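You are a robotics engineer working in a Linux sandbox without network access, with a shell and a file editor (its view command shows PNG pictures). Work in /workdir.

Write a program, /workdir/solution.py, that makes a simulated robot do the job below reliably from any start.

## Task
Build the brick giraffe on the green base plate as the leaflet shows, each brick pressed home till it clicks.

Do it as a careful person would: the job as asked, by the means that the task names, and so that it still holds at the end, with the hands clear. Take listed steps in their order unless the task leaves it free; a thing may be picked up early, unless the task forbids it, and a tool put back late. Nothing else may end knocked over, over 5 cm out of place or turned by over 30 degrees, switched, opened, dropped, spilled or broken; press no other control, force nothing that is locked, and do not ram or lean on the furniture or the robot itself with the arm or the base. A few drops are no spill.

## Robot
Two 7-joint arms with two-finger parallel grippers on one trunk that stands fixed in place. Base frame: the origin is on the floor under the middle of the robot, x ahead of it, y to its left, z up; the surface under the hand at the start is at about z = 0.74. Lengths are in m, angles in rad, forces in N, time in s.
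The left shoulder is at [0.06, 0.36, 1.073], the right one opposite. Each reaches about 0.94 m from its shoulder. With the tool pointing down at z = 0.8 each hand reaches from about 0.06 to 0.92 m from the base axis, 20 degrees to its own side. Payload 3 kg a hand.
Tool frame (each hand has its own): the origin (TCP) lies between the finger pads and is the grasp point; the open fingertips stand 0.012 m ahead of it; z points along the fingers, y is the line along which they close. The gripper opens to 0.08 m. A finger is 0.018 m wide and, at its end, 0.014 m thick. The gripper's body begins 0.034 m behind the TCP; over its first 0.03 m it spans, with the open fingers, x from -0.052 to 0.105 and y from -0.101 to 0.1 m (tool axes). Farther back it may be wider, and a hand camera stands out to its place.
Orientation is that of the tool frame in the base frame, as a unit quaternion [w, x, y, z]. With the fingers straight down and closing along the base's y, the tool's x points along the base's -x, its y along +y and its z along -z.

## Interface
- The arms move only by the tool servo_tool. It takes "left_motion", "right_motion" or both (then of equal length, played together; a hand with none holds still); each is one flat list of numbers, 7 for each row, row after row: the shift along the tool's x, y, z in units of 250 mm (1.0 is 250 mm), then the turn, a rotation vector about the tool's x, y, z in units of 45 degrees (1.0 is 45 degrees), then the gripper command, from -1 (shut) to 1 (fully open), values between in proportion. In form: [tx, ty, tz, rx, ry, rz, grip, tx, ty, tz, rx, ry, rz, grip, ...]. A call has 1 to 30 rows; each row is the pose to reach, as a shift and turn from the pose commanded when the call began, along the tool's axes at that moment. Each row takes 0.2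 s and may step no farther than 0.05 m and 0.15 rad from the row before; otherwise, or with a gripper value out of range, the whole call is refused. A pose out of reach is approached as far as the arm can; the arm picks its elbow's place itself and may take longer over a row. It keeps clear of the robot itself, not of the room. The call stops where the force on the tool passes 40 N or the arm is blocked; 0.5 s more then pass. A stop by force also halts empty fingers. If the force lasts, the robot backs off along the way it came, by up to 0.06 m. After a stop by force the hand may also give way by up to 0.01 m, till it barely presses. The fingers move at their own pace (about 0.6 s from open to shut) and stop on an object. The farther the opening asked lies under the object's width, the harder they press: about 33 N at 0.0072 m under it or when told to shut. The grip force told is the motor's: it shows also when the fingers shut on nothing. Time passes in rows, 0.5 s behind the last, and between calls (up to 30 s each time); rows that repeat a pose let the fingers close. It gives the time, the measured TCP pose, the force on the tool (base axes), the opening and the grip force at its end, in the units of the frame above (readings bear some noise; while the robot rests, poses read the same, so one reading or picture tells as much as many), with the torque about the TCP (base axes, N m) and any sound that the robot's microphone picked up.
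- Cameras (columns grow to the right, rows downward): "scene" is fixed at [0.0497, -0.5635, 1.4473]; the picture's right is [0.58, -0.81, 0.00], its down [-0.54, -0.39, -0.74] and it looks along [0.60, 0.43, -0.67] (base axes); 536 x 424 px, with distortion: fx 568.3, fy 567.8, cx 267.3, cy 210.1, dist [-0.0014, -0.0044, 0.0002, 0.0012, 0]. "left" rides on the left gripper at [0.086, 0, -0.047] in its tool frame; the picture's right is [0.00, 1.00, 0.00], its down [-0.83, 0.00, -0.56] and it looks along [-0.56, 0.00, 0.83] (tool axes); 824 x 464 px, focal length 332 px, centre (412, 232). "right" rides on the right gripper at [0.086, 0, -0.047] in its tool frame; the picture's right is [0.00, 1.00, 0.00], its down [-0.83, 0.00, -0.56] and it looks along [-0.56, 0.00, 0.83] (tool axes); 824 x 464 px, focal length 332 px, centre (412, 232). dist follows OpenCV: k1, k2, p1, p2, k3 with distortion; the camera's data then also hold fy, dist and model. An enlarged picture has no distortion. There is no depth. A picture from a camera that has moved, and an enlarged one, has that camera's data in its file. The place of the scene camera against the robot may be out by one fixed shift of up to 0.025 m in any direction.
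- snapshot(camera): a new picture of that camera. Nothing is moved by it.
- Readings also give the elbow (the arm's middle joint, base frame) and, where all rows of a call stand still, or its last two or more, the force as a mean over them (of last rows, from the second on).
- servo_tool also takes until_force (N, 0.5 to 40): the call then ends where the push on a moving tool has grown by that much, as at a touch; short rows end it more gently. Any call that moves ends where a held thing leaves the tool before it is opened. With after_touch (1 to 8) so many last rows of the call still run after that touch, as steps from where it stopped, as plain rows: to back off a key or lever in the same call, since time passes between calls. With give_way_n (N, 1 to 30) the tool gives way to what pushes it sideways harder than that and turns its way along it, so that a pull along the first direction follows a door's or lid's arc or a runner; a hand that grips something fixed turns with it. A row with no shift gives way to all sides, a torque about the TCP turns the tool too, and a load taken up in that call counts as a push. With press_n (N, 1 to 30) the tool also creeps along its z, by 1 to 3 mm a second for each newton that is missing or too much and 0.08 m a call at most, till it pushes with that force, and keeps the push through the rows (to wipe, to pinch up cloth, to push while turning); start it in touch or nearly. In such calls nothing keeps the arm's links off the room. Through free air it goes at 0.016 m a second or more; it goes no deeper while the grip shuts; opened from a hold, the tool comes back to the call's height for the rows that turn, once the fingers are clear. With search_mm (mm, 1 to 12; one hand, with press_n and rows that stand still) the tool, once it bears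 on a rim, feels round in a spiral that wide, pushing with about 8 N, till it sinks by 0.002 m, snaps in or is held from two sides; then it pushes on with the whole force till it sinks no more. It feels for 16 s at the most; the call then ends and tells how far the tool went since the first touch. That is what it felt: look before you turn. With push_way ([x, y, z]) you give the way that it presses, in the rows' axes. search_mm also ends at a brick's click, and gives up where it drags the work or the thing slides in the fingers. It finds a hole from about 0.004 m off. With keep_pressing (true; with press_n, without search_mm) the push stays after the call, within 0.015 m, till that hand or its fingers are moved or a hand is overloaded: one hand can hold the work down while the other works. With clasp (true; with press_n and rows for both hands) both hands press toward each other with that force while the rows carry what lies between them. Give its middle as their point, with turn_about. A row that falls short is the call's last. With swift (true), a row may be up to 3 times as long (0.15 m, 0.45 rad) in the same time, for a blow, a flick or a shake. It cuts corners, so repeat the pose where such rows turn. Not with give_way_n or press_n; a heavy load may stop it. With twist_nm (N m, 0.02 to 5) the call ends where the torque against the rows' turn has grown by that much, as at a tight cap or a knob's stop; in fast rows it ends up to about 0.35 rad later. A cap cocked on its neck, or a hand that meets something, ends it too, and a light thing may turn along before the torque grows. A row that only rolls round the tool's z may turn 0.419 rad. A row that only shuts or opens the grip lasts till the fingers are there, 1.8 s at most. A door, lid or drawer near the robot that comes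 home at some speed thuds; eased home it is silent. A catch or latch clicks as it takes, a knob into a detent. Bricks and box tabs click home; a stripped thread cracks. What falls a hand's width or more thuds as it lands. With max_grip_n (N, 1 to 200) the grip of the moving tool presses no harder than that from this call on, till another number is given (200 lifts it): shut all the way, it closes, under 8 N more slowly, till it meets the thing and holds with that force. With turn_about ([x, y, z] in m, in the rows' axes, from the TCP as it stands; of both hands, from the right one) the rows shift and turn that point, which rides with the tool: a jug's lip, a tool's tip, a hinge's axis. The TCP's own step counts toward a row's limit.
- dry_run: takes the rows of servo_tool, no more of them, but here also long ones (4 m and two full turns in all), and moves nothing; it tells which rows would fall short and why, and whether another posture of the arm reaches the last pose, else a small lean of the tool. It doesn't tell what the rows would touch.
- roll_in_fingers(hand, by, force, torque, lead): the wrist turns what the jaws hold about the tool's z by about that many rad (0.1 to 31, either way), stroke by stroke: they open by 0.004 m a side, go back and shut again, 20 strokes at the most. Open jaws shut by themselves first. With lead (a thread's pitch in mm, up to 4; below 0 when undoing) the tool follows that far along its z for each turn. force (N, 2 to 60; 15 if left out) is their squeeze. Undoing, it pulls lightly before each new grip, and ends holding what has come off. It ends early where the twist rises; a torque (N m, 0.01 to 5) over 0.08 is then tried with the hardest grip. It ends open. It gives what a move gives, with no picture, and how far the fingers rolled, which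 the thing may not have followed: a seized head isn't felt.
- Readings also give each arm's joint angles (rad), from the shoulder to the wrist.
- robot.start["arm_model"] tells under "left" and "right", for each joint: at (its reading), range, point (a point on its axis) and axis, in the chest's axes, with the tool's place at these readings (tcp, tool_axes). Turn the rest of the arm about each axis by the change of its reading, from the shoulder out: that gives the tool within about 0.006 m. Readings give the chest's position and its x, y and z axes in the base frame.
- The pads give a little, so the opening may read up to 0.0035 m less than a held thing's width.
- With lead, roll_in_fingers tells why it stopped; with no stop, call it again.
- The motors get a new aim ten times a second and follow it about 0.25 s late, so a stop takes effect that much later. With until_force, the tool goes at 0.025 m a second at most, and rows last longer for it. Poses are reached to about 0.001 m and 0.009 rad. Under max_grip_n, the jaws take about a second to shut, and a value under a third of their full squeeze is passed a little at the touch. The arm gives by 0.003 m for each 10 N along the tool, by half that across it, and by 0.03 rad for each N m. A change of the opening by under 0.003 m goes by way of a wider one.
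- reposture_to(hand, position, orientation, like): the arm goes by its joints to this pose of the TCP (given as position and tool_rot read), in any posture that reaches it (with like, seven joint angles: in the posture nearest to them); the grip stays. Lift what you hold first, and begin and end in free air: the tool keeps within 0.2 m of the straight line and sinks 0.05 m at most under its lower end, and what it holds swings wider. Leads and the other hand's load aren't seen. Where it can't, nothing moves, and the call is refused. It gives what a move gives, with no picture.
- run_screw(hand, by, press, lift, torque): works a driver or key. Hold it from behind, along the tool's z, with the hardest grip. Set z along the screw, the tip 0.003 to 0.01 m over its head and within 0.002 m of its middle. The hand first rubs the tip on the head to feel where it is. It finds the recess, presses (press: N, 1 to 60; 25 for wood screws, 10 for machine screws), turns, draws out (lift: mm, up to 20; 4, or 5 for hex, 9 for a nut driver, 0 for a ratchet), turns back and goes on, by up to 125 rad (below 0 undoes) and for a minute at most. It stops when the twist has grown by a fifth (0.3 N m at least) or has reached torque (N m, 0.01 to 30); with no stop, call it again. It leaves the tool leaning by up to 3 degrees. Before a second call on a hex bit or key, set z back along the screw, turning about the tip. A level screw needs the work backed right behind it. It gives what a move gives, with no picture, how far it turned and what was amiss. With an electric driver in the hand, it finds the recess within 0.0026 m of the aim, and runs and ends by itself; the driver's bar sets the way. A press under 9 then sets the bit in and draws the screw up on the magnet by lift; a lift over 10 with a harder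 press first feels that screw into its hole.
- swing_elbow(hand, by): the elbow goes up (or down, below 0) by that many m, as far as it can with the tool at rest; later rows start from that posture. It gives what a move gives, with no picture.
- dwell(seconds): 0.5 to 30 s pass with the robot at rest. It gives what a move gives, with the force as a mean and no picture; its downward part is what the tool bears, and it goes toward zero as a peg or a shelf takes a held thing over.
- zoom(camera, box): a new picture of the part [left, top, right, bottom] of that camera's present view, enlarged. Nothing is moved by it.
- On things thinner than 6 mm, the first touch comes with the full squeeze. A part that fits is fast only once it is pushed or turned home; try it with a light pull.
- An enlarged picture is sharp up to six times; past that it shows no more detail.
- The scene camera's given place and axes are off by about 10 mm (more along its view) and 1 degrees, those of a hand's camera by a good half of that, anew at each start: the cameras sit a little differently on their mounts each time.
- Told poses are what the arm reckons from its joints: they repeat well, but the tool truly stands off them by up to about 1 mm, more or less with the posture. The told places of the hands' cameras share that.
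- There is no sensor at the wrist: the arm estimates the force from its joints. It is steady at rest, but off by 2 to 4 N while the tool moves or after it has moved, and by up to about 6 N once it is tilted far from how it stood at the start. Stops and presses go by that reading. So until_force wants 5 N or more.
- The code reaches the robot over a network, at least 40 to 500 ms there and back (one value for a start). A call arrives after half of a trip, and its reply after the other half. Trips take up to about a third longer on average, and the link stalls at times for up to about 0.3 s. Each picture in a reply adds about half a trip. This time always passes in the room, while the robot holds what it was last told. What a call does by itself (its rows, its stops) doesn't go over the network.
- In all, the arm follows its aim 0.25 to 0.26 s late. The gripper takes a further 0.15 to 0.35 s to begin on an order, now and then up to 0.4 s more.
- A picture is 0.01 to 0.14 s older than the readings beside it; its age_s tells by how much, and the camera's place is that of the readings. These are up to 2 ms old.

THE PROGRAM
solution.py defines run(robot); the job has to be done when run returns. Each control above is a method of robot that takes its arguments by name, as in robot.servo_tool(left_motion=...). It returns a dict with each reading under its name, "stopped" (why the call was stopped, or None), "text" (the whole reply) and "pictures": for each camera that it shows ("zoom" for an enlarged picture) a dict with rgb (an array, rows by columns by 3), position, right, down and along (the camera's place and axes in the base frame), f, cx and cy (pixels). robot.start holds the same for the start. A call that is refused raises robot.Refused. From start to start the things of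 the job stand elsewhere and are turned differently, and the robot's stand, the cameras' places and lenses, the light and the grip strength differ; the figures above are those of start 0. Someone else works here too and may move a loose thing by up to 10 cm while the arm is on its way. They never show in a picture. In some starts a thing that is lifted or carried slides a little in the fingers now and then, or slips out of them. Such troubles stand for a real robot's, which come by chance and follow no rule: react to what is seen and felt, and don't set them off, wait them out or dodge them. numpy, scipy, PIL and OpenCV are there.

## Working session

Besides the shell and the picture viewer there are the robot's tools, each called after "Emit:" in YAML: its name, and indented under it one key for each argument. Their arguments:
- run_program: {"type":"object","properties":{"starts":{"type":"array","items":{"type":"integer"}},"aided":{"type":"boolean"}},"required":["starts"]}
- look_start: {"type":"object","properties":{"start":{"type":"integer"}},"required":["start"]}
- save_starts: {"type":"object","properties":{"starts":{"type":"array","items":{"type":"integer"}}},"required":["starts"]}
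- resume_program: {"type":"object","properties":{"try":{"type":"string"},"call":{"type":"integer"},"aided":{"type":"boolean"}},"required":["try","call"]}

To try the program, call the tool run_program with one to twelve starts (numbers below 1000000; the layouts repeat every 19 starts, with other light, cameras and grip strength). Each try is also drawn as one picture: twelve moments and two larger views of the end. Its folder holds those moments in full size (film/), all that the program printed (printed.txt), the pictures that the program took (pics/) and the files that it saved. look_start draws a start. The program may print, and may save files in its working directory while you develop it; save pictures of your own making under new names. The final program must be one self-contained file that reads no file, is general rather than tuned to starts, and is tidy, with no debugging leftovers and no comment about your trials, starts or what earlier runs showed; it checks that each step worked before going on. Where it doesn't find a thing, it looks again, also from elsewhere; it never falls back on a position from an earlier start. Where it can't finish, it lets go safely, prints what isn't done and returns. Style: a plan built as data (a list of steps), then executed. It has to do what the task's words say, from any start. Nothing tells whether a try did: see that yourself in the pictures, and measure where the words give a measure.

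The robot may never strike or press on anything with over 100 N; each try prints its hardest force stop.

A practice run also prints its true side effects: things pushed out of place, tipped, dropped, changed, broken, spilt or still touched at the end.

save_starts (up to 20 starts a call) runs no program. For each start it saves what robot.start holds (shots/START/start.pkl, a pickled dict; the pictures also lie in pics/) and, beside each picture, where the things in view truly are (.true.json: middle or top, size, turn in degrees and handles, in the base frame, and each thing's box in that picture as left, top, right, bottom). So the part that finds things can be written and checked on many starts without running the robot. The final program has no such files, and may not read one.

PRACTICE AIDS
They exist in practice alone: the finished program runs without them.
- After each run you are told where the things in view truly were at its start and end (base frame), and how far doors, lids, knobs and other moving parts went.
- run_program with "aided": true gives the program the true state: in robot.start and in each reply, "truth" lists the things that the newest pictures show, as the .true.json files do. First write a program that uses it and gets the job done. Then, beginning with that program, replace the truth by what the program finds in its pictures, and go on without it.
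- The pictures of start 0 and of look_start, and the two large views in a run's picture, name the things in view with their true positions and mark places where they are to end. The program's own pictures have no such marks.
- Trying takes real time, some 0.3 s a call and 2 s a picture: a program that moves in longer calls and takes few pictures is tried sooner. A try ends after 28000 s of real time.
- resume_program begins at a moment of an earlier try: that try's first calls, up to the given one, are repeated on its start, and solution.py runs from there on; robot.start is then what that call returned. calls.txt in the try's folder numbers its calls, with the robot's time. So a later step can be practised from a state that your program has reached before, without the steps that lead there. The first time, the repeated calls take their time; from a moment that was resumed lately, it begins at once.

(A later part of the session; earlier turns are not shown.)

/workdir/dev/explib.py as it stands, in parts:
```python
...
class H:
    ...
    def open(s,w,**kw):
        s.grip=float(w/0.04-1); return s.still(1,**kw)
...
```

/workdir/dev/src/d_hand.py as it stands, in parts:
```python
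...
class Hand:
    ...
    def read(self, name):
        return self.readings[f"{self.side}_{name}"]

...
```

```bash
cd /workdir && cat dev/exp2.py dev/lib.py dev/mont.py; cat runs/006*/printed.txt | head -100
```

```text
import pickle,time
LOG=[]
def brief(h,tag):
    st=h.readings;s=h.side
    extra=[l for l in st['text'].split('\n') if not l.startswith(('left_','right_','chest','time',s+' joints'))]
    print('  ',tag,'t',st['time'],np.round(np.array(h.read('position'))*1e3,1),'F',h.read('contact_force'),'T',h.read('ft_torque'),'op',h.opening,h.read('grip_force'),'stop',st['stopped'],extra)
def keep(h,pic,tag,**kw):
    LOG.append(dict(tag=tag,hand=h.side,pic=dict(rgb=pic.rgb.astype('u1'),f=pic.focal,cx=pic.centre[0],cy=pic.centre[1]),tool=pic.tool,mount=h.mount,opening=h.opening,**kw));return pic
def show(T): return f'{np.round(T[:3,3]*1e3,2)} rot {np.round(np.degrees(rotvec(T)),2)}'
def run(robot):
  np.set_printoptions(suppress=True,precision=2,linewidth=170)
  try:
    rd=dict(robot.start);h=Hand(robot,'right',rd);l=Hand(robot,'left',rd)
    l.move(upright(.4,.5,1.05,0)@DOWN)
    h.move(upright(.56,-.2,1.08,0)@turn(y=.26)@DOWN)
    pic=h.look();tint=grey_of(pic);tint/=tint.max()
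    plate=find_plate(pic,colour_masks(pic,tint),.749,model_after(0)).pose
    S=[]
    for yaw,tilt in[(-70,-10),(0,25),(80,20),(160,0)]:
        T=upright(*plate[:3,3],np.radians(yaw+25))@turn(y=np.radians(tilt))@DOWN@inverse(frame(None,apply(h.mount,[0,0,.19])))
        h.move(T);pic=h.look()
        f=locate(pic,model_after(0),turned(plate,[-.02,0,.02]),.012,ANYHOW);print('cal',f.support,show(f.pose))
        S.append((pic.tool,inverse(pic.camera)@f.pose))
    h.mount,plate,rms=solve_mount(h.mount,S);print('mount',show(h.mount),'plate',show(plate),rms)
    floor=plate[2,3]
    offs=[(0,0),(0.0006,0),(0,0.0012),(0.002,0),(0,0),(0,0)]
    for n,step in enumerate(PLAN[:5]):
        shape=shape_of(step.kind)
        for attempt in range(3):
            h.asked_opening=.08
            h.move(upright(.58,-.28,1.02,0)@turn(y=.26)@DOWN)
            pic=h.look();B=[b for b in find_bricks(pic,colour_masks(pic,tint),floor) if b.kind==step.kind and b.colour==step.colour and gap(b.pose,plate)>.09]
            b=min(B,key=lambda b:gap(b.pose,plate)).pose
            b=upright(*b[:2,3],floor,(heading(b)+np.pi/4)%(np.pi/2)-np.pi/4)
            G=shift(z=.018)@DOWN
            h.asked_opening=.046
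            h.move(shift(z=.08)@b@G,shift(z=.03)@b@G)
            pic=keep(h,h.look(apply(b,box_corners((-.035,.035),(-.035,.035),(0,.025)))),'pre',pose=b)
            f=locate(pic,shape,turned(b,[-.04,0,.04]),.012);print('brick',f.support,show(f.pose),'was',show(b))
            if f.support>.45: break
        b=f.pose
        h.move(shift(z=.012)@b@G,b@G,pace=.012);brief(h,'down')
        h.set_opening(0);brief(h,'shut')
        hold=inverse(h.tool)@b
        goal=plate@seat(step)
        if abs(wrap(heading(goal)-.4))>np.pi/2+.2: goal=goal@turn(z=np.pi)
        h.move(shift(z=.08)@h.tool,shift(z=.08)@goal@inverse(hold),shift(z=.04)@goal@inverse(hold));brief(h,'over')
        for z in(.04,.008):
            pic=keep(h,h.look(np.vstack([apply(h.tool@hold,shape.corners),apply(goal,box_corners((-.03,.03),(-.03,.03),(-.02,0)))])),'hover',hold=hold,plate=plate,n=n)
            f=locate(pic,shape,[h.tool@hold],.004,ANYHOW);hold2=inverse(h.tool)@f.pose
            print(' held',round(f.support,2),show(inverse(hold)@hold2));hold=hold2
            rel=inverse(plate)@goal
            f=locate(pic,part_near(model_after(n),rel[:3,3],.07),[plate],.004,blockers=[placed(shape,h.tool@hold).solids])
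            print(' model',round(f.support,2),round(f.seen,2),show(inverse(plate)@f.pose));plate=f.pose;goal=plate@rel
            aim=goal@shift(*offs[n],0)@inverse(hold)
            h.move(shift(z=.008)@aim);print('  err',show(inverse(h.tool)@shift(z=.008)@aim));h.settle(shift(z=.008)@aim);print('  err',show(inverse(h.tool)@shift(z=.008)@aim))
        print(' seat z',aim[2,3],'offset',offs[n])
        h.move(shift(z=-.003)@aim,pace=.0015,until_force=6);brief(h,'touch');print('   above seat',show(inverse(goal)@h.tool@hold))
        keep(h,h.look(apply(goal,box_corners((-.03,.03),(-.03,.03),(-.02,.025)))),'touch')
        if n in(0,1,2):
            h.play([h.tool]*8,press_n=20);brief(h,'press');print('   above seat',show(inverse(goal)@h.tool@hold))
        if n>2 or 'click' not in h.readings['text']:
            h.play([h.tool]*3,press_n=25,search_mm=3);brief(h,'search');print('   above seat',show(inverse(goal)@h.tool@hold))
        print({k:v for k,v in h.readings.items() if not k.startswith(('left','right','chest','text','pictures','truth','arm_m'))})
        keep(h,h.look(apply(goal,box_corners((-.03,.03),(-.03,.03),(-.02,.025)))),'pressed')
        h.play([h.tool]*2);brief(h,'rest')
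        h.set_opening(.044);brief(h,'open')
        h.move(shift(z=.05)@h.tool);brief(h,'up')
        pic=keep(h,h.look(apply(goal,box_corners((-.04,.04),(-.04,.04),(-.02,.025)))),'after',plate=plate,n=n)
        f=locate(pic,part_near(model_after(n),rel[:3,3],.07),[plate],.004,blockers=[placed(shape,goal).solids]);print(' model after',round(f.support,2),show(inverse(plate)@f.pose));plate=f.pose
        f=locate(pic,shape,[plate@rel],.004,ANYHOW);print(' brick after',round(f.support,2),show(inverse(plate@rel)@f.pose))
  finally: pickle.dump(LOG,open('log.pkl','wb'))
import glob,os
_d=os.path.dirname(os.path.abspath(__file__))
for _f in sorted(glob.glob(_d+'/src/*.py')): exec(compile(open(_f).read(),_f,'exec'))
np.set_printoptions(suppress=True,precision=2,linewidth=170)
def tool_of(st,h):
    q=st[h+'_tool_rot'];return frame(Rotation.from_quat([*q[1:],q[0]]).as_matrix(),st[h+'_position'])
def nominal():
    a=np.radians(34.3);return frame(np.array([[0,1,0],[-np.cos(a),0,-np.sin(a)],[-np.sin(a),0,np.cos(a)]]).T,[.086,0,-.0475])
def overlay(pic,items,sc=2,gam=1.0):
    im=cv2.resize((255*(pic.rgb/255)**gam).astype('u1'),None,fx=sc,fy=sc,interpolation=cv2.INTER_CUBIC)
    for uv,label in items:
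        for u in uv: cv2.circle(im,tuple(int(x) for x in np.round((u+.5)*sc-.5)),1,(255,0,255),-1)
        if label and len(uv): cv2.putText(im,label,tuple(int(x) for x in uv.min(0)*sc),0,.5,(255,0,0),1,cv2.LINE_AA)
    return im
import sys, numpy as np
from PIL import Image, ImageDraw
def mont(files, cols, out, scale=1.0, labels=None):
    ims=[Image.open(f).convert('RGB') if isinstance(f,str) else Image.fromarray(f) for f in files]
    ims=[i.resize((int(i.width*scale),int(i.height*scale)),Image.LANCZOS) for i in ims]
    w=max(i.width for i in ims);h=max(i.height for i in ims)
    rows=(len(ims)+cols-1)//cols
    M=Image.new('RGB',(w*cols,h*rows))
    for k,i in enumerate(ims):
        if labels: ImageDraw.Draw(i).text((3,3),str(labels[k]),fill=(255,0,0))
        M.paste(i,((k%cols)*w,(k//cols)*h))
    M.save(out)
cal 0.8027004918911598 [606.81 -98.1  755.27] rot [-0.37  0.31 91.52]
cal 0.8175783340279444 [610.44 -96.73 754.19] rot [-0.24 -0.24 91.64]
cal 0.7652649354737314 [606.53 -94.84 754.46] rot [ 0.09 -0.37 91.7 ]
cal 0.7610532876072471 [606.34 -97.83 755.29] rot [ 0.4   0.1  91.71]
mount [ 86.62  -0.28 -41.41] rot [-26.88 -26.48  87.26] plate [607.14 -97.99 748.67] rot [ 0.   0.  91.5] 0.3391896507977078
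brick 0.7900569195605593 [ 635.77 -257.13  748.44] rot [ 0.   0.  -9.2] was [ 636.56 -256.31  748.67] rot [ 0.    0.   -8.93]
   down t 31.8 [ 635.9 -257.3  766.4] F [-0.2, 0.3, 1.0] T [0.03, 0.04, -0.06] op 0.046 0.1 stop None []
   shut t 33.5 [ 635.9 -257.4  766.6] F [-0.2, 0.2, 0.1] T [0.08, 0.03, -0.12] op 0.0311 20.9 stop None []
   over t 37.4 [ 608.7 -145.7  813.2] F [1.7, 1.3, 1.5] T [-0.2, 0.32, 0.07] op 0.0311 21.0 stop None []
 held 0.81 [-0.09 -0.34  0.55] rot [0.26 0.04 0.23]
 model 0.84 1.83 [ 0.18 -0.27  0.14] rot [ 0.   -0.   -0.01]
  err [ 0.15 -0.27 -1.02] rot [-0.02 -0.03  0.18]
  err [-0.36  0.02  0.08] rot [-0.02 -0.03  0.18]
 held 0.76 [-0.19 -0.03  0.1 ] rot [ 0.02 -0.02 -0.1 ]
 model 0.78 1.08 [ 0.02  0.43 -0.1 ] rot [ 0.   -0.    0.05]
  err [0.24 0.07 0.28] rot [-0.   -0.01  0.04]
  err [0.24 0.07 0.28] rot [-0.   -0.01  0.04]
 seat z 0.7728197976380788 offset (0, 0)
   touch t 44.8 [ 608.2 -145.3  776. ] F [0.4, 0.3, 0.3] T [0.11, 0.21, -0.02] op 0.0311 21.4 stop stopped in row 7 (right hand): the force on the tool changed by as much as was asked; the commanded pose now lies on the row's line, as far along as the tool got ["stopped in row 7 (right hand): the force on the tool changed by as much as was asked; the commanded pose now lies on the row's line, as far along as the tool got"]
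   above seat [ 0.03 -0.16  3.18] rot [-0.    0.01  0.04]
   press t 47.1 [ 608.1 -145.4  772.8] F [-6.8, -2.8, 19.9] T [0.02, 0.2, 0.05] op 0.0311 20.8 stop None ['heard: click']
   above seat [-0.07 -0.06 -0.02] rot [-0.    0.01  0.04]
{'stopped': None, 'time': 47.1, 'stopped in row 7 (right hand)': "the force on the tool changed by as much as was asked; the commanded pose now lies on the row's line, as far along as the tool got", 'heard': 'click'}
   rest t 48.1 [ 608.2 -145.3  772.8] F [-6.7, -2.6, 19.6] T [0.03, 0.23, 0.05] op 0.0311 20.8 stop None []
   open t 49.7 [ 608.1 -145.4  772.7] F [-0.7, -0.3, 1.8] T [0.15, 0.06, -0.01] op 0.0441 0.1 stop None []
   up t 50.9 [ 608.2 -145.3  814.8] F [-0.1, 0.5, -0.4] T [-0.08, 0.06, -0.24] op 0.0441 0.1 stop None []
 model after 0.84 [-0.33  0.06  0.12] rot [ 0.   -0.   -0.01]
 brick after 0.77 [ 0.46 -0.03 -0.16] rot [ 0.06 -0.49  0.2 ]
brick 0.7957430715378164 [ 707.77 -378.83  748.49] rot [ 0.    0.   12.07] was [ 710.4  -380.31  748.67] rot [ 0.    0.   12.35]
   down t 60.4 [ 707.3 -378.9  767. ] F [0.9, 1.1, 1.1] T [-0.07, 0.25, 0.21] op 0.046 0.0 stop None []
   shut t 61.4 [ 707.2 -378.8  767.1] F [1.6, 0.5, 1.2] T [0.02, 0.33, 0.22] op 0.0311 20.6 stop None []
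   over t 64.8 [606.1 -83.3 815.4] F [-0.1, -0.4, 0.7] T [-0.01, 0.19, -0.2] op 0.0311 21.2 stop None []
 held 0.81 [ 0.24 -0.08  0.56] rot [-0.2  -0.04  0.02]
 model 0.86 1.78 [-0.02 -0.21 -0.14] rot [ 0.   -0.   -0.18]
  err [-0.54 -0.52 -0.05] rot [ 0.11 -0.34  0.16]
  err [ 0.05 -0.3  -0.25] rot [ 0.03 -0.26 -0.41]
 held 0.75 [-0.03  0.   -0.  ] rot [0.02 0.01 0.01]
 model 0.8 1.16 [0.12 0.08 0.19] rot [ 0.   -0.    0.09]
  err [ 0.71 -0.67 -0.45] rot [0.2  0.21 0.08]
  err [ 0.59  0.13 -0.04] rot [-0.44  0.04  0.08]
 seat z 0.7735422263498859 offset (0.0006, 0)
   touch t 75.2 [606.1 -82.  776.5] F [0.1, 0.4, 1.8] T [0.13, 0.55, 0.0] op 0.0311 21.4 stop stopped in row 6 (right hand): the force on the tool changed by as much as was asked; the commanded pose now lies on the row's line, as far along as the tool got ["stopped in row 6 (right hand): the force on the tool changed by as much as was asked; the commanded pose now lies on the row's line, as far along as the tool got"]
   above seat [0.82 0.4  2.96] rot [ 0.04 -0.05  0.  ]
   press t 77.5 [606.6 -81.9 773. ] F [-7.1, -1.8, 19.3] T [-0.26, 0.4, 0.1] op 0.0311 21.0 stop None ['heard: click']
   above seat [ 0.88 -0.13 -0.54] rot [-0.04  0.04  0.  ]
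{'stopped': None, 'time': 77.5, 'stopped in row 7 (right hand)': "the force on the tool changed by as much as was asked; the commanded pose now lies on the row's line, as far along as the tool got", 'heard': 'click', 'stopped in row 6 (right hand)': "the force on the tool changed by as much as was asked; the commanded pose now lies on the row's line, as far along as the tool got"}
   rest t 78.6 [606.7 -81.9 773. ] F [-6.5, -2.2, 19.0] T [-0.21, 0.46, 0.08] op 0.0311 20.6 stop None []
   open t 80.5 [606.7 -82.1 773. ] F [0.0, 1.9, 0.7] T [-0.15, 0.39, 0.06] op 0.0441 0.0 stop None []
   up t 81.6 [606.3 -81.9 815.2] F [0.6, -0.3, -1.4] T [0.31, 0.23, -0.12] op 0.0441 0.1 stop None []
 model after 0.84 [0.33 0.19 0.14] rot [ 0.   -0.   -0.02]
 brick after 0.82 [ 0.66 -0.   -0.3 ] rot [ 0.15 -0.74  0.15]
brick 0.828527742341264 [ 599.54 -459.22  749.12] rot [ -0.    -0.   -43.06] was [ 599.25 -458.96  748.67] rot [  0.     0.   -43.52]
   down t 91.6 [ 599.6 -457.8  766.8] F [0.2, 1.1, 1.4] T [-0.1, 0.06, 0.05] op 0.046 0.2 stop None []
   shut t 93.3 [ 599.5 -457.9  766.8] F [0.7, 1.0, 1.6] T [-0.09, 0.04, 0.06] op 0.0311 21.1 stop None []
   over t 98.0 [634.7 -34.1 813.5] F [0.7, 0.3, 0.0] T [0.1, 0.51, 0.06] op 0.0311 21.2 stop None []
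 held 0.86 [0.05 0.77 0.3 ] rot [ 0.01 -0.07 -0.17]
 model 0.84 1.07 [-0.13 -0.44 -0.16] rot [0. 0. 0.]
  err [-0.45 -0.09  0.45] rot [ 0.14 -0.07  0.38]
  err [-0.75  0.01  0.35] rot [-0.27  0.17 -0.11]
 held 0.82 [-0.1  -0.05  0.1 ] rot [-0.09 -0.33 -0.18]
 model 0.78 0.69 [-0.16  0.11 -0.06] rot [0.   0.   0.06]
  err [ 0.88 -0.05 -0.18] rot [-0.11 -0.07  0.13]
  err [-0.05  0.72 -0.2 ] rot [-0.28 -0.07  0.13]
 seat z 0.7726932804777265 offset (0, 0.0012)
   touch t 108.2 [635.9 -33.6 777. ] F [0.1, 0.9, 0.9] T [0.01, 0.07, -0.17] op 0.0311 21.3 stop stopped in row 6 (right hand): the force on the tool changed by as much as was asked; the commanded pose now lies on the row's line, as far along as the tool got ["stopped in row 6 (right hand): the force on the tool changed by as much as was asked; the commanded pose now lies on the row's line, as far along as the tool got"]
   above seat [0.36 1.43 4.31] rot [-0.11  0.06 -0.35]
   press t 110.5 [637.3 -33.3 772.6] F [-0.8, -1.2, 19.9] T [-0.05, 0.57, 0.11] op 0.0312 20.9 stop None ['heard: click']
   above seat [ 0.67 -0.03 -0.09] rot [-0.28 -0.1  -0.35]
{'stopped': None, 'time': 110.5, 'stopped in row 7 (right hand)': "the force on the tool changed by as much as was asked; the commanded pose now lies on the row's line, as far along as the tool got", 'heard': 'click', 'stopped in row 6 (right hand)': "the force on the tool changed by as much as was asked; the commanded pose now lies on the row's line, as far along as the tool got"}
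   rest t 111.6 [637.4 -33.3 772.6] F [-1.0, -1.8, 20.1] T [0.03, 0.55, 0.13] op 0.0311 20.9 stop None []
   open t 113.7 [637.  -33.5 772.6] F [-0.4, 0.7, -0.1] T [0.04, 0.27, 0.01] op 0.0441 0.0 stop None []
   up t 114.8 [635.9 -34.2 813.4] F [1.9, -0.7, -0.1] T [0.08, 0.19, -0.04] op 0.0441 0.0 stop None []
 model after 0.84 [ 0.95 -1.09 -0.02] rot [ 0.    0.   -0.68]
 brick after 0.83 [ 0.28  0.06 -0.15] rot [ 0.14 -0.14  0.07]
brick 0.8683043356438898 [699.57 -82.6  748.64] rot [ 0.   -0.   28.83] was [701.69 -80.62 748.67] rot [ 0.    0.   29.03]
   down t 124.7 [699.8 -82.4 766.9] F [0.2, 0.1, 1.3] T [0.2, 0.13, 0.09] op 0.046 0.1 stop None []
   shut t 125.9 [699.9 -82.4 767. ] F [0.1, 0.4, 1.4] T [0.19, 0.06, 0.1] op 0.0311 21.4 stop None []
   over t 128.8 [ 608.6 -144.   832.8] F [1.2, -0.3, 1.4] T [0.23, 0.43, -0.08] op 0.0311 20.4 stop None []
 held 0.88 [-0.13 -0.15  0.43] rot [ 0.02 -0.    0.12]
 model 0.84 1.99 [ 0.18  0.32 -0.04] rot [-0.    0.   -0.01]
  err [-0.78 -0.49  0.44] rot [-0.1   0.46  0.11]
  err [0.1  0.23 0.54] rot [-0.01 -0.27  0.11]
 held 0.87 [ 0.02 -0.03 -0.01] rot [-0.06 -0.   -0.12]
 model 0.8 1.31 [-0.28  0.07  0.17] rot [ 0.   -0.   -0.02]
  err [ 0.22 -0.47 -0.74] rot [-0.07 -0.27  0.01]
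  err [ 0.11  0.03 -0.64] rot [-0.07 -0.27  0.09]
 seat z 0.7926425509282392 offset (0.002, 0)
   touch t 138.1 [ 608.5 -142.   796.7] F [1.5, 0.2, 0.5] T [0.03, 0.33, -0.28] op 0.0311 21.2 stop stopped in row 5 (right hand): the force on the tool changed by as much as was asked; the commanded pose now lies on the row's line, as far along as the tool got ["stopped in row 5 (right hand): the force on the tool changed by as much as was asked; the commanded pose now lies on the row's line, as far along as the tool got"]
   above seat [ 2.58 -0.21  4.06] rot [0.09 0.1  0.09]
   search t 145.4 [ 604.7 -141.9  792.4] F [-1.3, -1.4, 4.8] T [-0.13, 0.37, -0.02] op 0.0311 20.9 stop stopped in row 3 (right hand): it sank and bears again, or is held from two sides; the commanded pose is now the measured one ['the right tool went since the first touch: [-0.0041, 0.0, -0.0043]', 'heard: click', 'stopped in row 3 (right hand): it sank and bears again, or is held from two sides; the commanded pose is now the measured one']
   above seat [ 2.83  3.54 -0.24] rot [-0.08 -0.22 -0.48]
{'stopped': 'stopped in row 3 (right hand): it sank and bears again, or is held from two sides; the commanded pose is now the measured one', 'time': 145.4, 'stopped in row 7 (right hand)': "the force on the tool changed by as much as was asked; the commanded pose now lies on the row's line, as far along as the tool got", 'heard': 'click', 'stopped in row 6 (right hand)': "the force on the tool changed by as much as was asked; the commanded pose now lies on the row's line, as far along as the tool got", 'stopped in row 5 (right hand)': "the force on the tool changed by as much as was asked; the commanded pose now lies on the row's line, as far along as the tool got", 'the right tool went since the first touch':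 [-0.0041, 0.0, -0.0043], 'stopped in row 3 (right hand)': 'it sank and bears again, or is held from two sides; the commanded pose is now the measured one'}
   rest t 146.5 [ 604.7 -141.6  792.4] F [0.8, -0.4, 0.9] T [-0.09, 0.36, 0.01] op 0.0311 21.4 stop None []
   open t 147.7 [ 604.7 -141.6  792.3] F [1.7, 0.2, 0.5] T [-0.06, 0.43, -0.04] op 0.0441 0.0 stop None []
   up t 148.8 [ 605.2 -141.1  842. ] F [0.4, 0.7, 0.4] T [-0.07, 0.2, -0.11] op 0.0441 0.1 stop None []
 model after 0.8 [ 3.07  3.63 -0.05] rot [ 0.   -0.   -0.07]
 brick after 0.87 [-0.25 -0.09  0.37] rot [-0.1  -0.3  -0.22]
brick 0.8700808977598056 [ 549.73 -386.04  748.88] rot [-0.   -0.   -9.59] was [ 549.32 -386.85  748.67] rot [ 0.    0.   -9.48]
   down t 158.2 [ 549.4 -386.2  767. ] F [1.3, 0.5, 1.2] T [0.01, 0.33, -0.03] op 0.046 0.0 stop None []
   shut t 160.0 [ 549.4 -386.2  767. ] F [1.3, 0.8, 1.6] T [-0.05, 0.33, -0.03] op 0.0311 20.8 stop None []
```

View /workdir/start0/pics/000_scene.png

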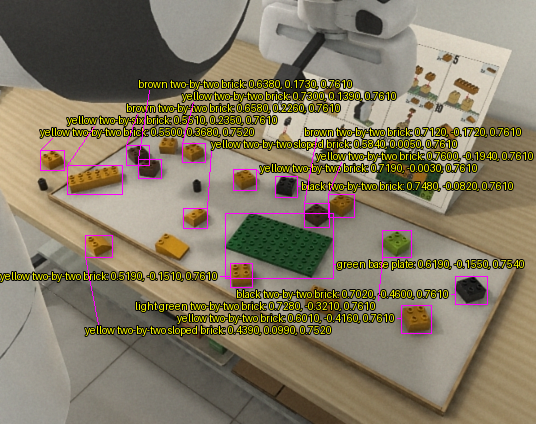

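```bash
cd /workdir && ls runs/006* runs/006*/film shots/0 shots/0/pics; python3 - <<'E'
import pickle,json,glob
s=pickle.load(open('shots/0/start.pkl','rb'))
print(s.keys()); print(json.dumps(s['arm_model'],default=lambda a:a.tolist())[:3000])
f=glob.glob('shots/0/**/*scene*.true.json',recursive=True)[0]
print(open(f).read()[:2500])
E
```

```text
runs/006_start7:
calls.txt
film
film.png
log.pkl
pics
printed.txt
solution.py

runs/006_start7/film:
00_0s.png
01_16s.png
02_37s.png
03_48s.png
04_60s.png
05_77s.png
06_92s.png
07_111s.png
08_126s.png
09_145s.png
10_175s.png
11_193s.png

shots/0:
pics
start.pkl

shots/0/pics:
000_left.json
000_left.png
000_left.true.json
000_right.json
000_right.png
000_right.true.json
000_scene.json
000_scene.png
000_scene.true.json
dict_keys(['stopped', 'text', 'time', 'left_position', 'left_tool_rot', 'left_contact_force', 'left_ft_torque', 'left_opening', 'left_grip_force', 'left_joint angles', 'left_elbow', 'right_position', 'right_tool_rot', 'right_contact_force', 'right_ft_torque', 'right_opening', 'right_grip_force', 'right_joint angles', 'right_elbow', 'chest position', 'chest axes', 'pictures', 'arm_model'])
{"left": {"at": [0.15691, -0.1419, 0.10821, 2.36859, 0.01937, 0.91403, 0.25168], "range": [[-2.86234, 2.86234], [-1.72788, 1.72788], [-2.86234, 2.86234], [0.10472, 3.03687], [-2.86234, 2.86234], [-0.57596, 3.12414], [-3.64774, 2.07694]], "point": [[0.06, 0.36, 0.0], [0.06, 0.36, 0.0], [0.0159, 0.367, 0.3128], [0.0947, 0.3455, 0.3244], [0.4376, 0.2555, 0.1553], [0.4376, 0.2555, 0.1553], [0.5228, 0.2336, 0.0483]], "axis": [[0.0, 0.0, -1.0], [0.1562, 0.9877, 0.0], [0.1396, -0.0221, -0.99], [0.2608, 0.9653, 0.0153], [-0.7669, 0.1976, 0.6106], [0.2494, 0.9684, 0.0], [0.0, 0.0, 1.0]], "slides": [false, false, false, false, false, false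, false], "tcp": [0.5228, 0.2336, -0.0517], "tool_axes": [[-1.0, 0.0004, 0.0], [0.0004, 1.0, 0.0], [0.0, 0.0, -1.0]]}, "right": {"at": [0.12723, 0.05829, 0.09058, 2.01463, -0.00611, 1.06884, 0.22009], "range": [[-2.86234, 2.86234], [-1.72788, 1.72788], [-2.86234, 2.86234], [0.10472, 3.03687], [-2.86234, 2.86234], [-0.57596, 3.12414], [-3.64774, 2.07694]], "point": [[0.06, -0.36, 0.0], [0.06, -0.36, 0.0], [0.0783, -0.3577, 0.3155], [0.1587, -0.3399, 0.3107], [0.526, -0.258, 0.1983], [0.526, -0.258, 0.1983], [0.6119, -0.2388, 0.0913]], "axis": [[0.0, 0.0, 1.0], [-0.1269, 0.9919, 0.0], [0.0578, 0.0074, 0.9983], [-0.2159, 0.9764, 0.0053], [0.8555, 0.1917, -0.4811], [-0.2188, 0.9758, -0.0001], [0.0002, -0.0001, -1.0]], "slides": [false, false, false, false, false, false, false], "tcp": [0.6119, -0.2388, -0.0087], "tool_axes": [[-1.0, -0.0005, -0.0002], [-0.0005, 1.0, -0.0001], [0.0002, -0.0001, -1.0]]}}
{"time_s": 0.0, "things": [{"name": "green base plate", "centre": [0.619, -0.155, 0.754], "size": [0.16, 0.096, 0.011], "yaw": -80.0, "tilt": 0, "foot_top_z": [0.749, 0.76], "box": [225, 213, 333, 278]}, {"name": "black two-by-two brick", "centre": [0.748, -0.082, 0.761], "size": [0.032, 0.032, 0.023], "yaw": 17.0, "tilt": 0, "foot_top_z": [0.749, 0.772], "box": [275, 176, 297, 197]}, {"name": "black two-by-two brick", "centre": [0.702, -0.46, 0.761], "size": [0.032, 0.032, 0.023], "yaw": -33.0, "tilt": 0, "foot_top_z": [0.749, 0.772], "box": [455, 276, 487, 304]}, {"name": "light green two-by-two brick", "centre": [0.728, -0.321, 0.761], "size": [0.032, 0.032, 0.023], "yaw": -17.0, "tilt": 0, "foot_top_z": [0.749, 0.772], "box": [382, 230, 411, 257]}, {"name": "yellow two-by-two brick", "centre": [0.519, -0.151, 0.761], "size": [0.032, 0.032, 0.023], "yaw": 43.0, "tilt": 0, "foot_top_z":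 [0.749, 0.772], "box": [230, 263, 252, 287]}, {"name": "yellow two-by-two brick", "centre": [0.601, -0.416, 0.761], "size": [0.032, 0.032, 0.023], "yaw": 135.0, "tilt": 0, "foot_top_z": [0.749, 0.772], "box": [401, 305, 431, 333]}, {"name": "yellow two-by-two brick", "centre": [0.55, 0.368, 0.752], "size": [0.032, 0.032, 0.023], "yaw": -97.0, "tilt": 0, "foot_top_z": [0.74, 0.763], "box": [40, 150, 64, 170]}, {"name": "yellow two-by-two brick", "centre": [0.719, -0.003, 0.761], "size": [0.032, 0.032, 0.023], "yaw": 69.0, "tilt": 0, "foot_top_z": [0.749, 0.772], "box": [233, 169, 256, 190]}, {"name": "yellow two-by-six brick", "centre": [0.551, 0.235, 0.761], "size": [0.096, 0.032, 0.023], "yaw": 148.0, "tilt": 0, "foot_top_z": [0.749, 0.772], "box": [67, 165, 122, 194]}, {"name": "yellow two-by-two sloped brick", "centre": [0.439, 0.099, 0.752], "size": [0.032, 0.032, 0.023], "yaw": -14.0, "tilt": 0, "foot_top_z": [0.74, 0.763], "box": [85, 235, 112, 257]}, {"name": "brown two-by-two brick", "centre": [0.658, 0.226, 0.761], "size": [0.032, 0.032, 0.023], "yaw": 74.0, "tilt": 0, "foot_top_z": [0.749, 0.772], "box": [126, 145, 149, 165]}, {"name": "yellow two-by-two brick", "centre": [0.76, -0.194, 0.761], "size": [0.032, 0.032, 0.023], "yaw": 172.0, "tilt": 0, "foot_top_z": [0.749, 0.772], "box": [328, 194, 354, 217]}, {"name": "yellow two-by-two sloped brick", "centre": [0.584, 0.005, 0.761], "size": [0.032, 0.032, 0.023], "yaw": 84.0, "tilt": 0, "foot_top_z": [0.749, 0.772], "box": [183, 208, 207, 228]}, {"name": "brown two-by-two brick", "centre": [0.712, -0.172, 0.761]
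```

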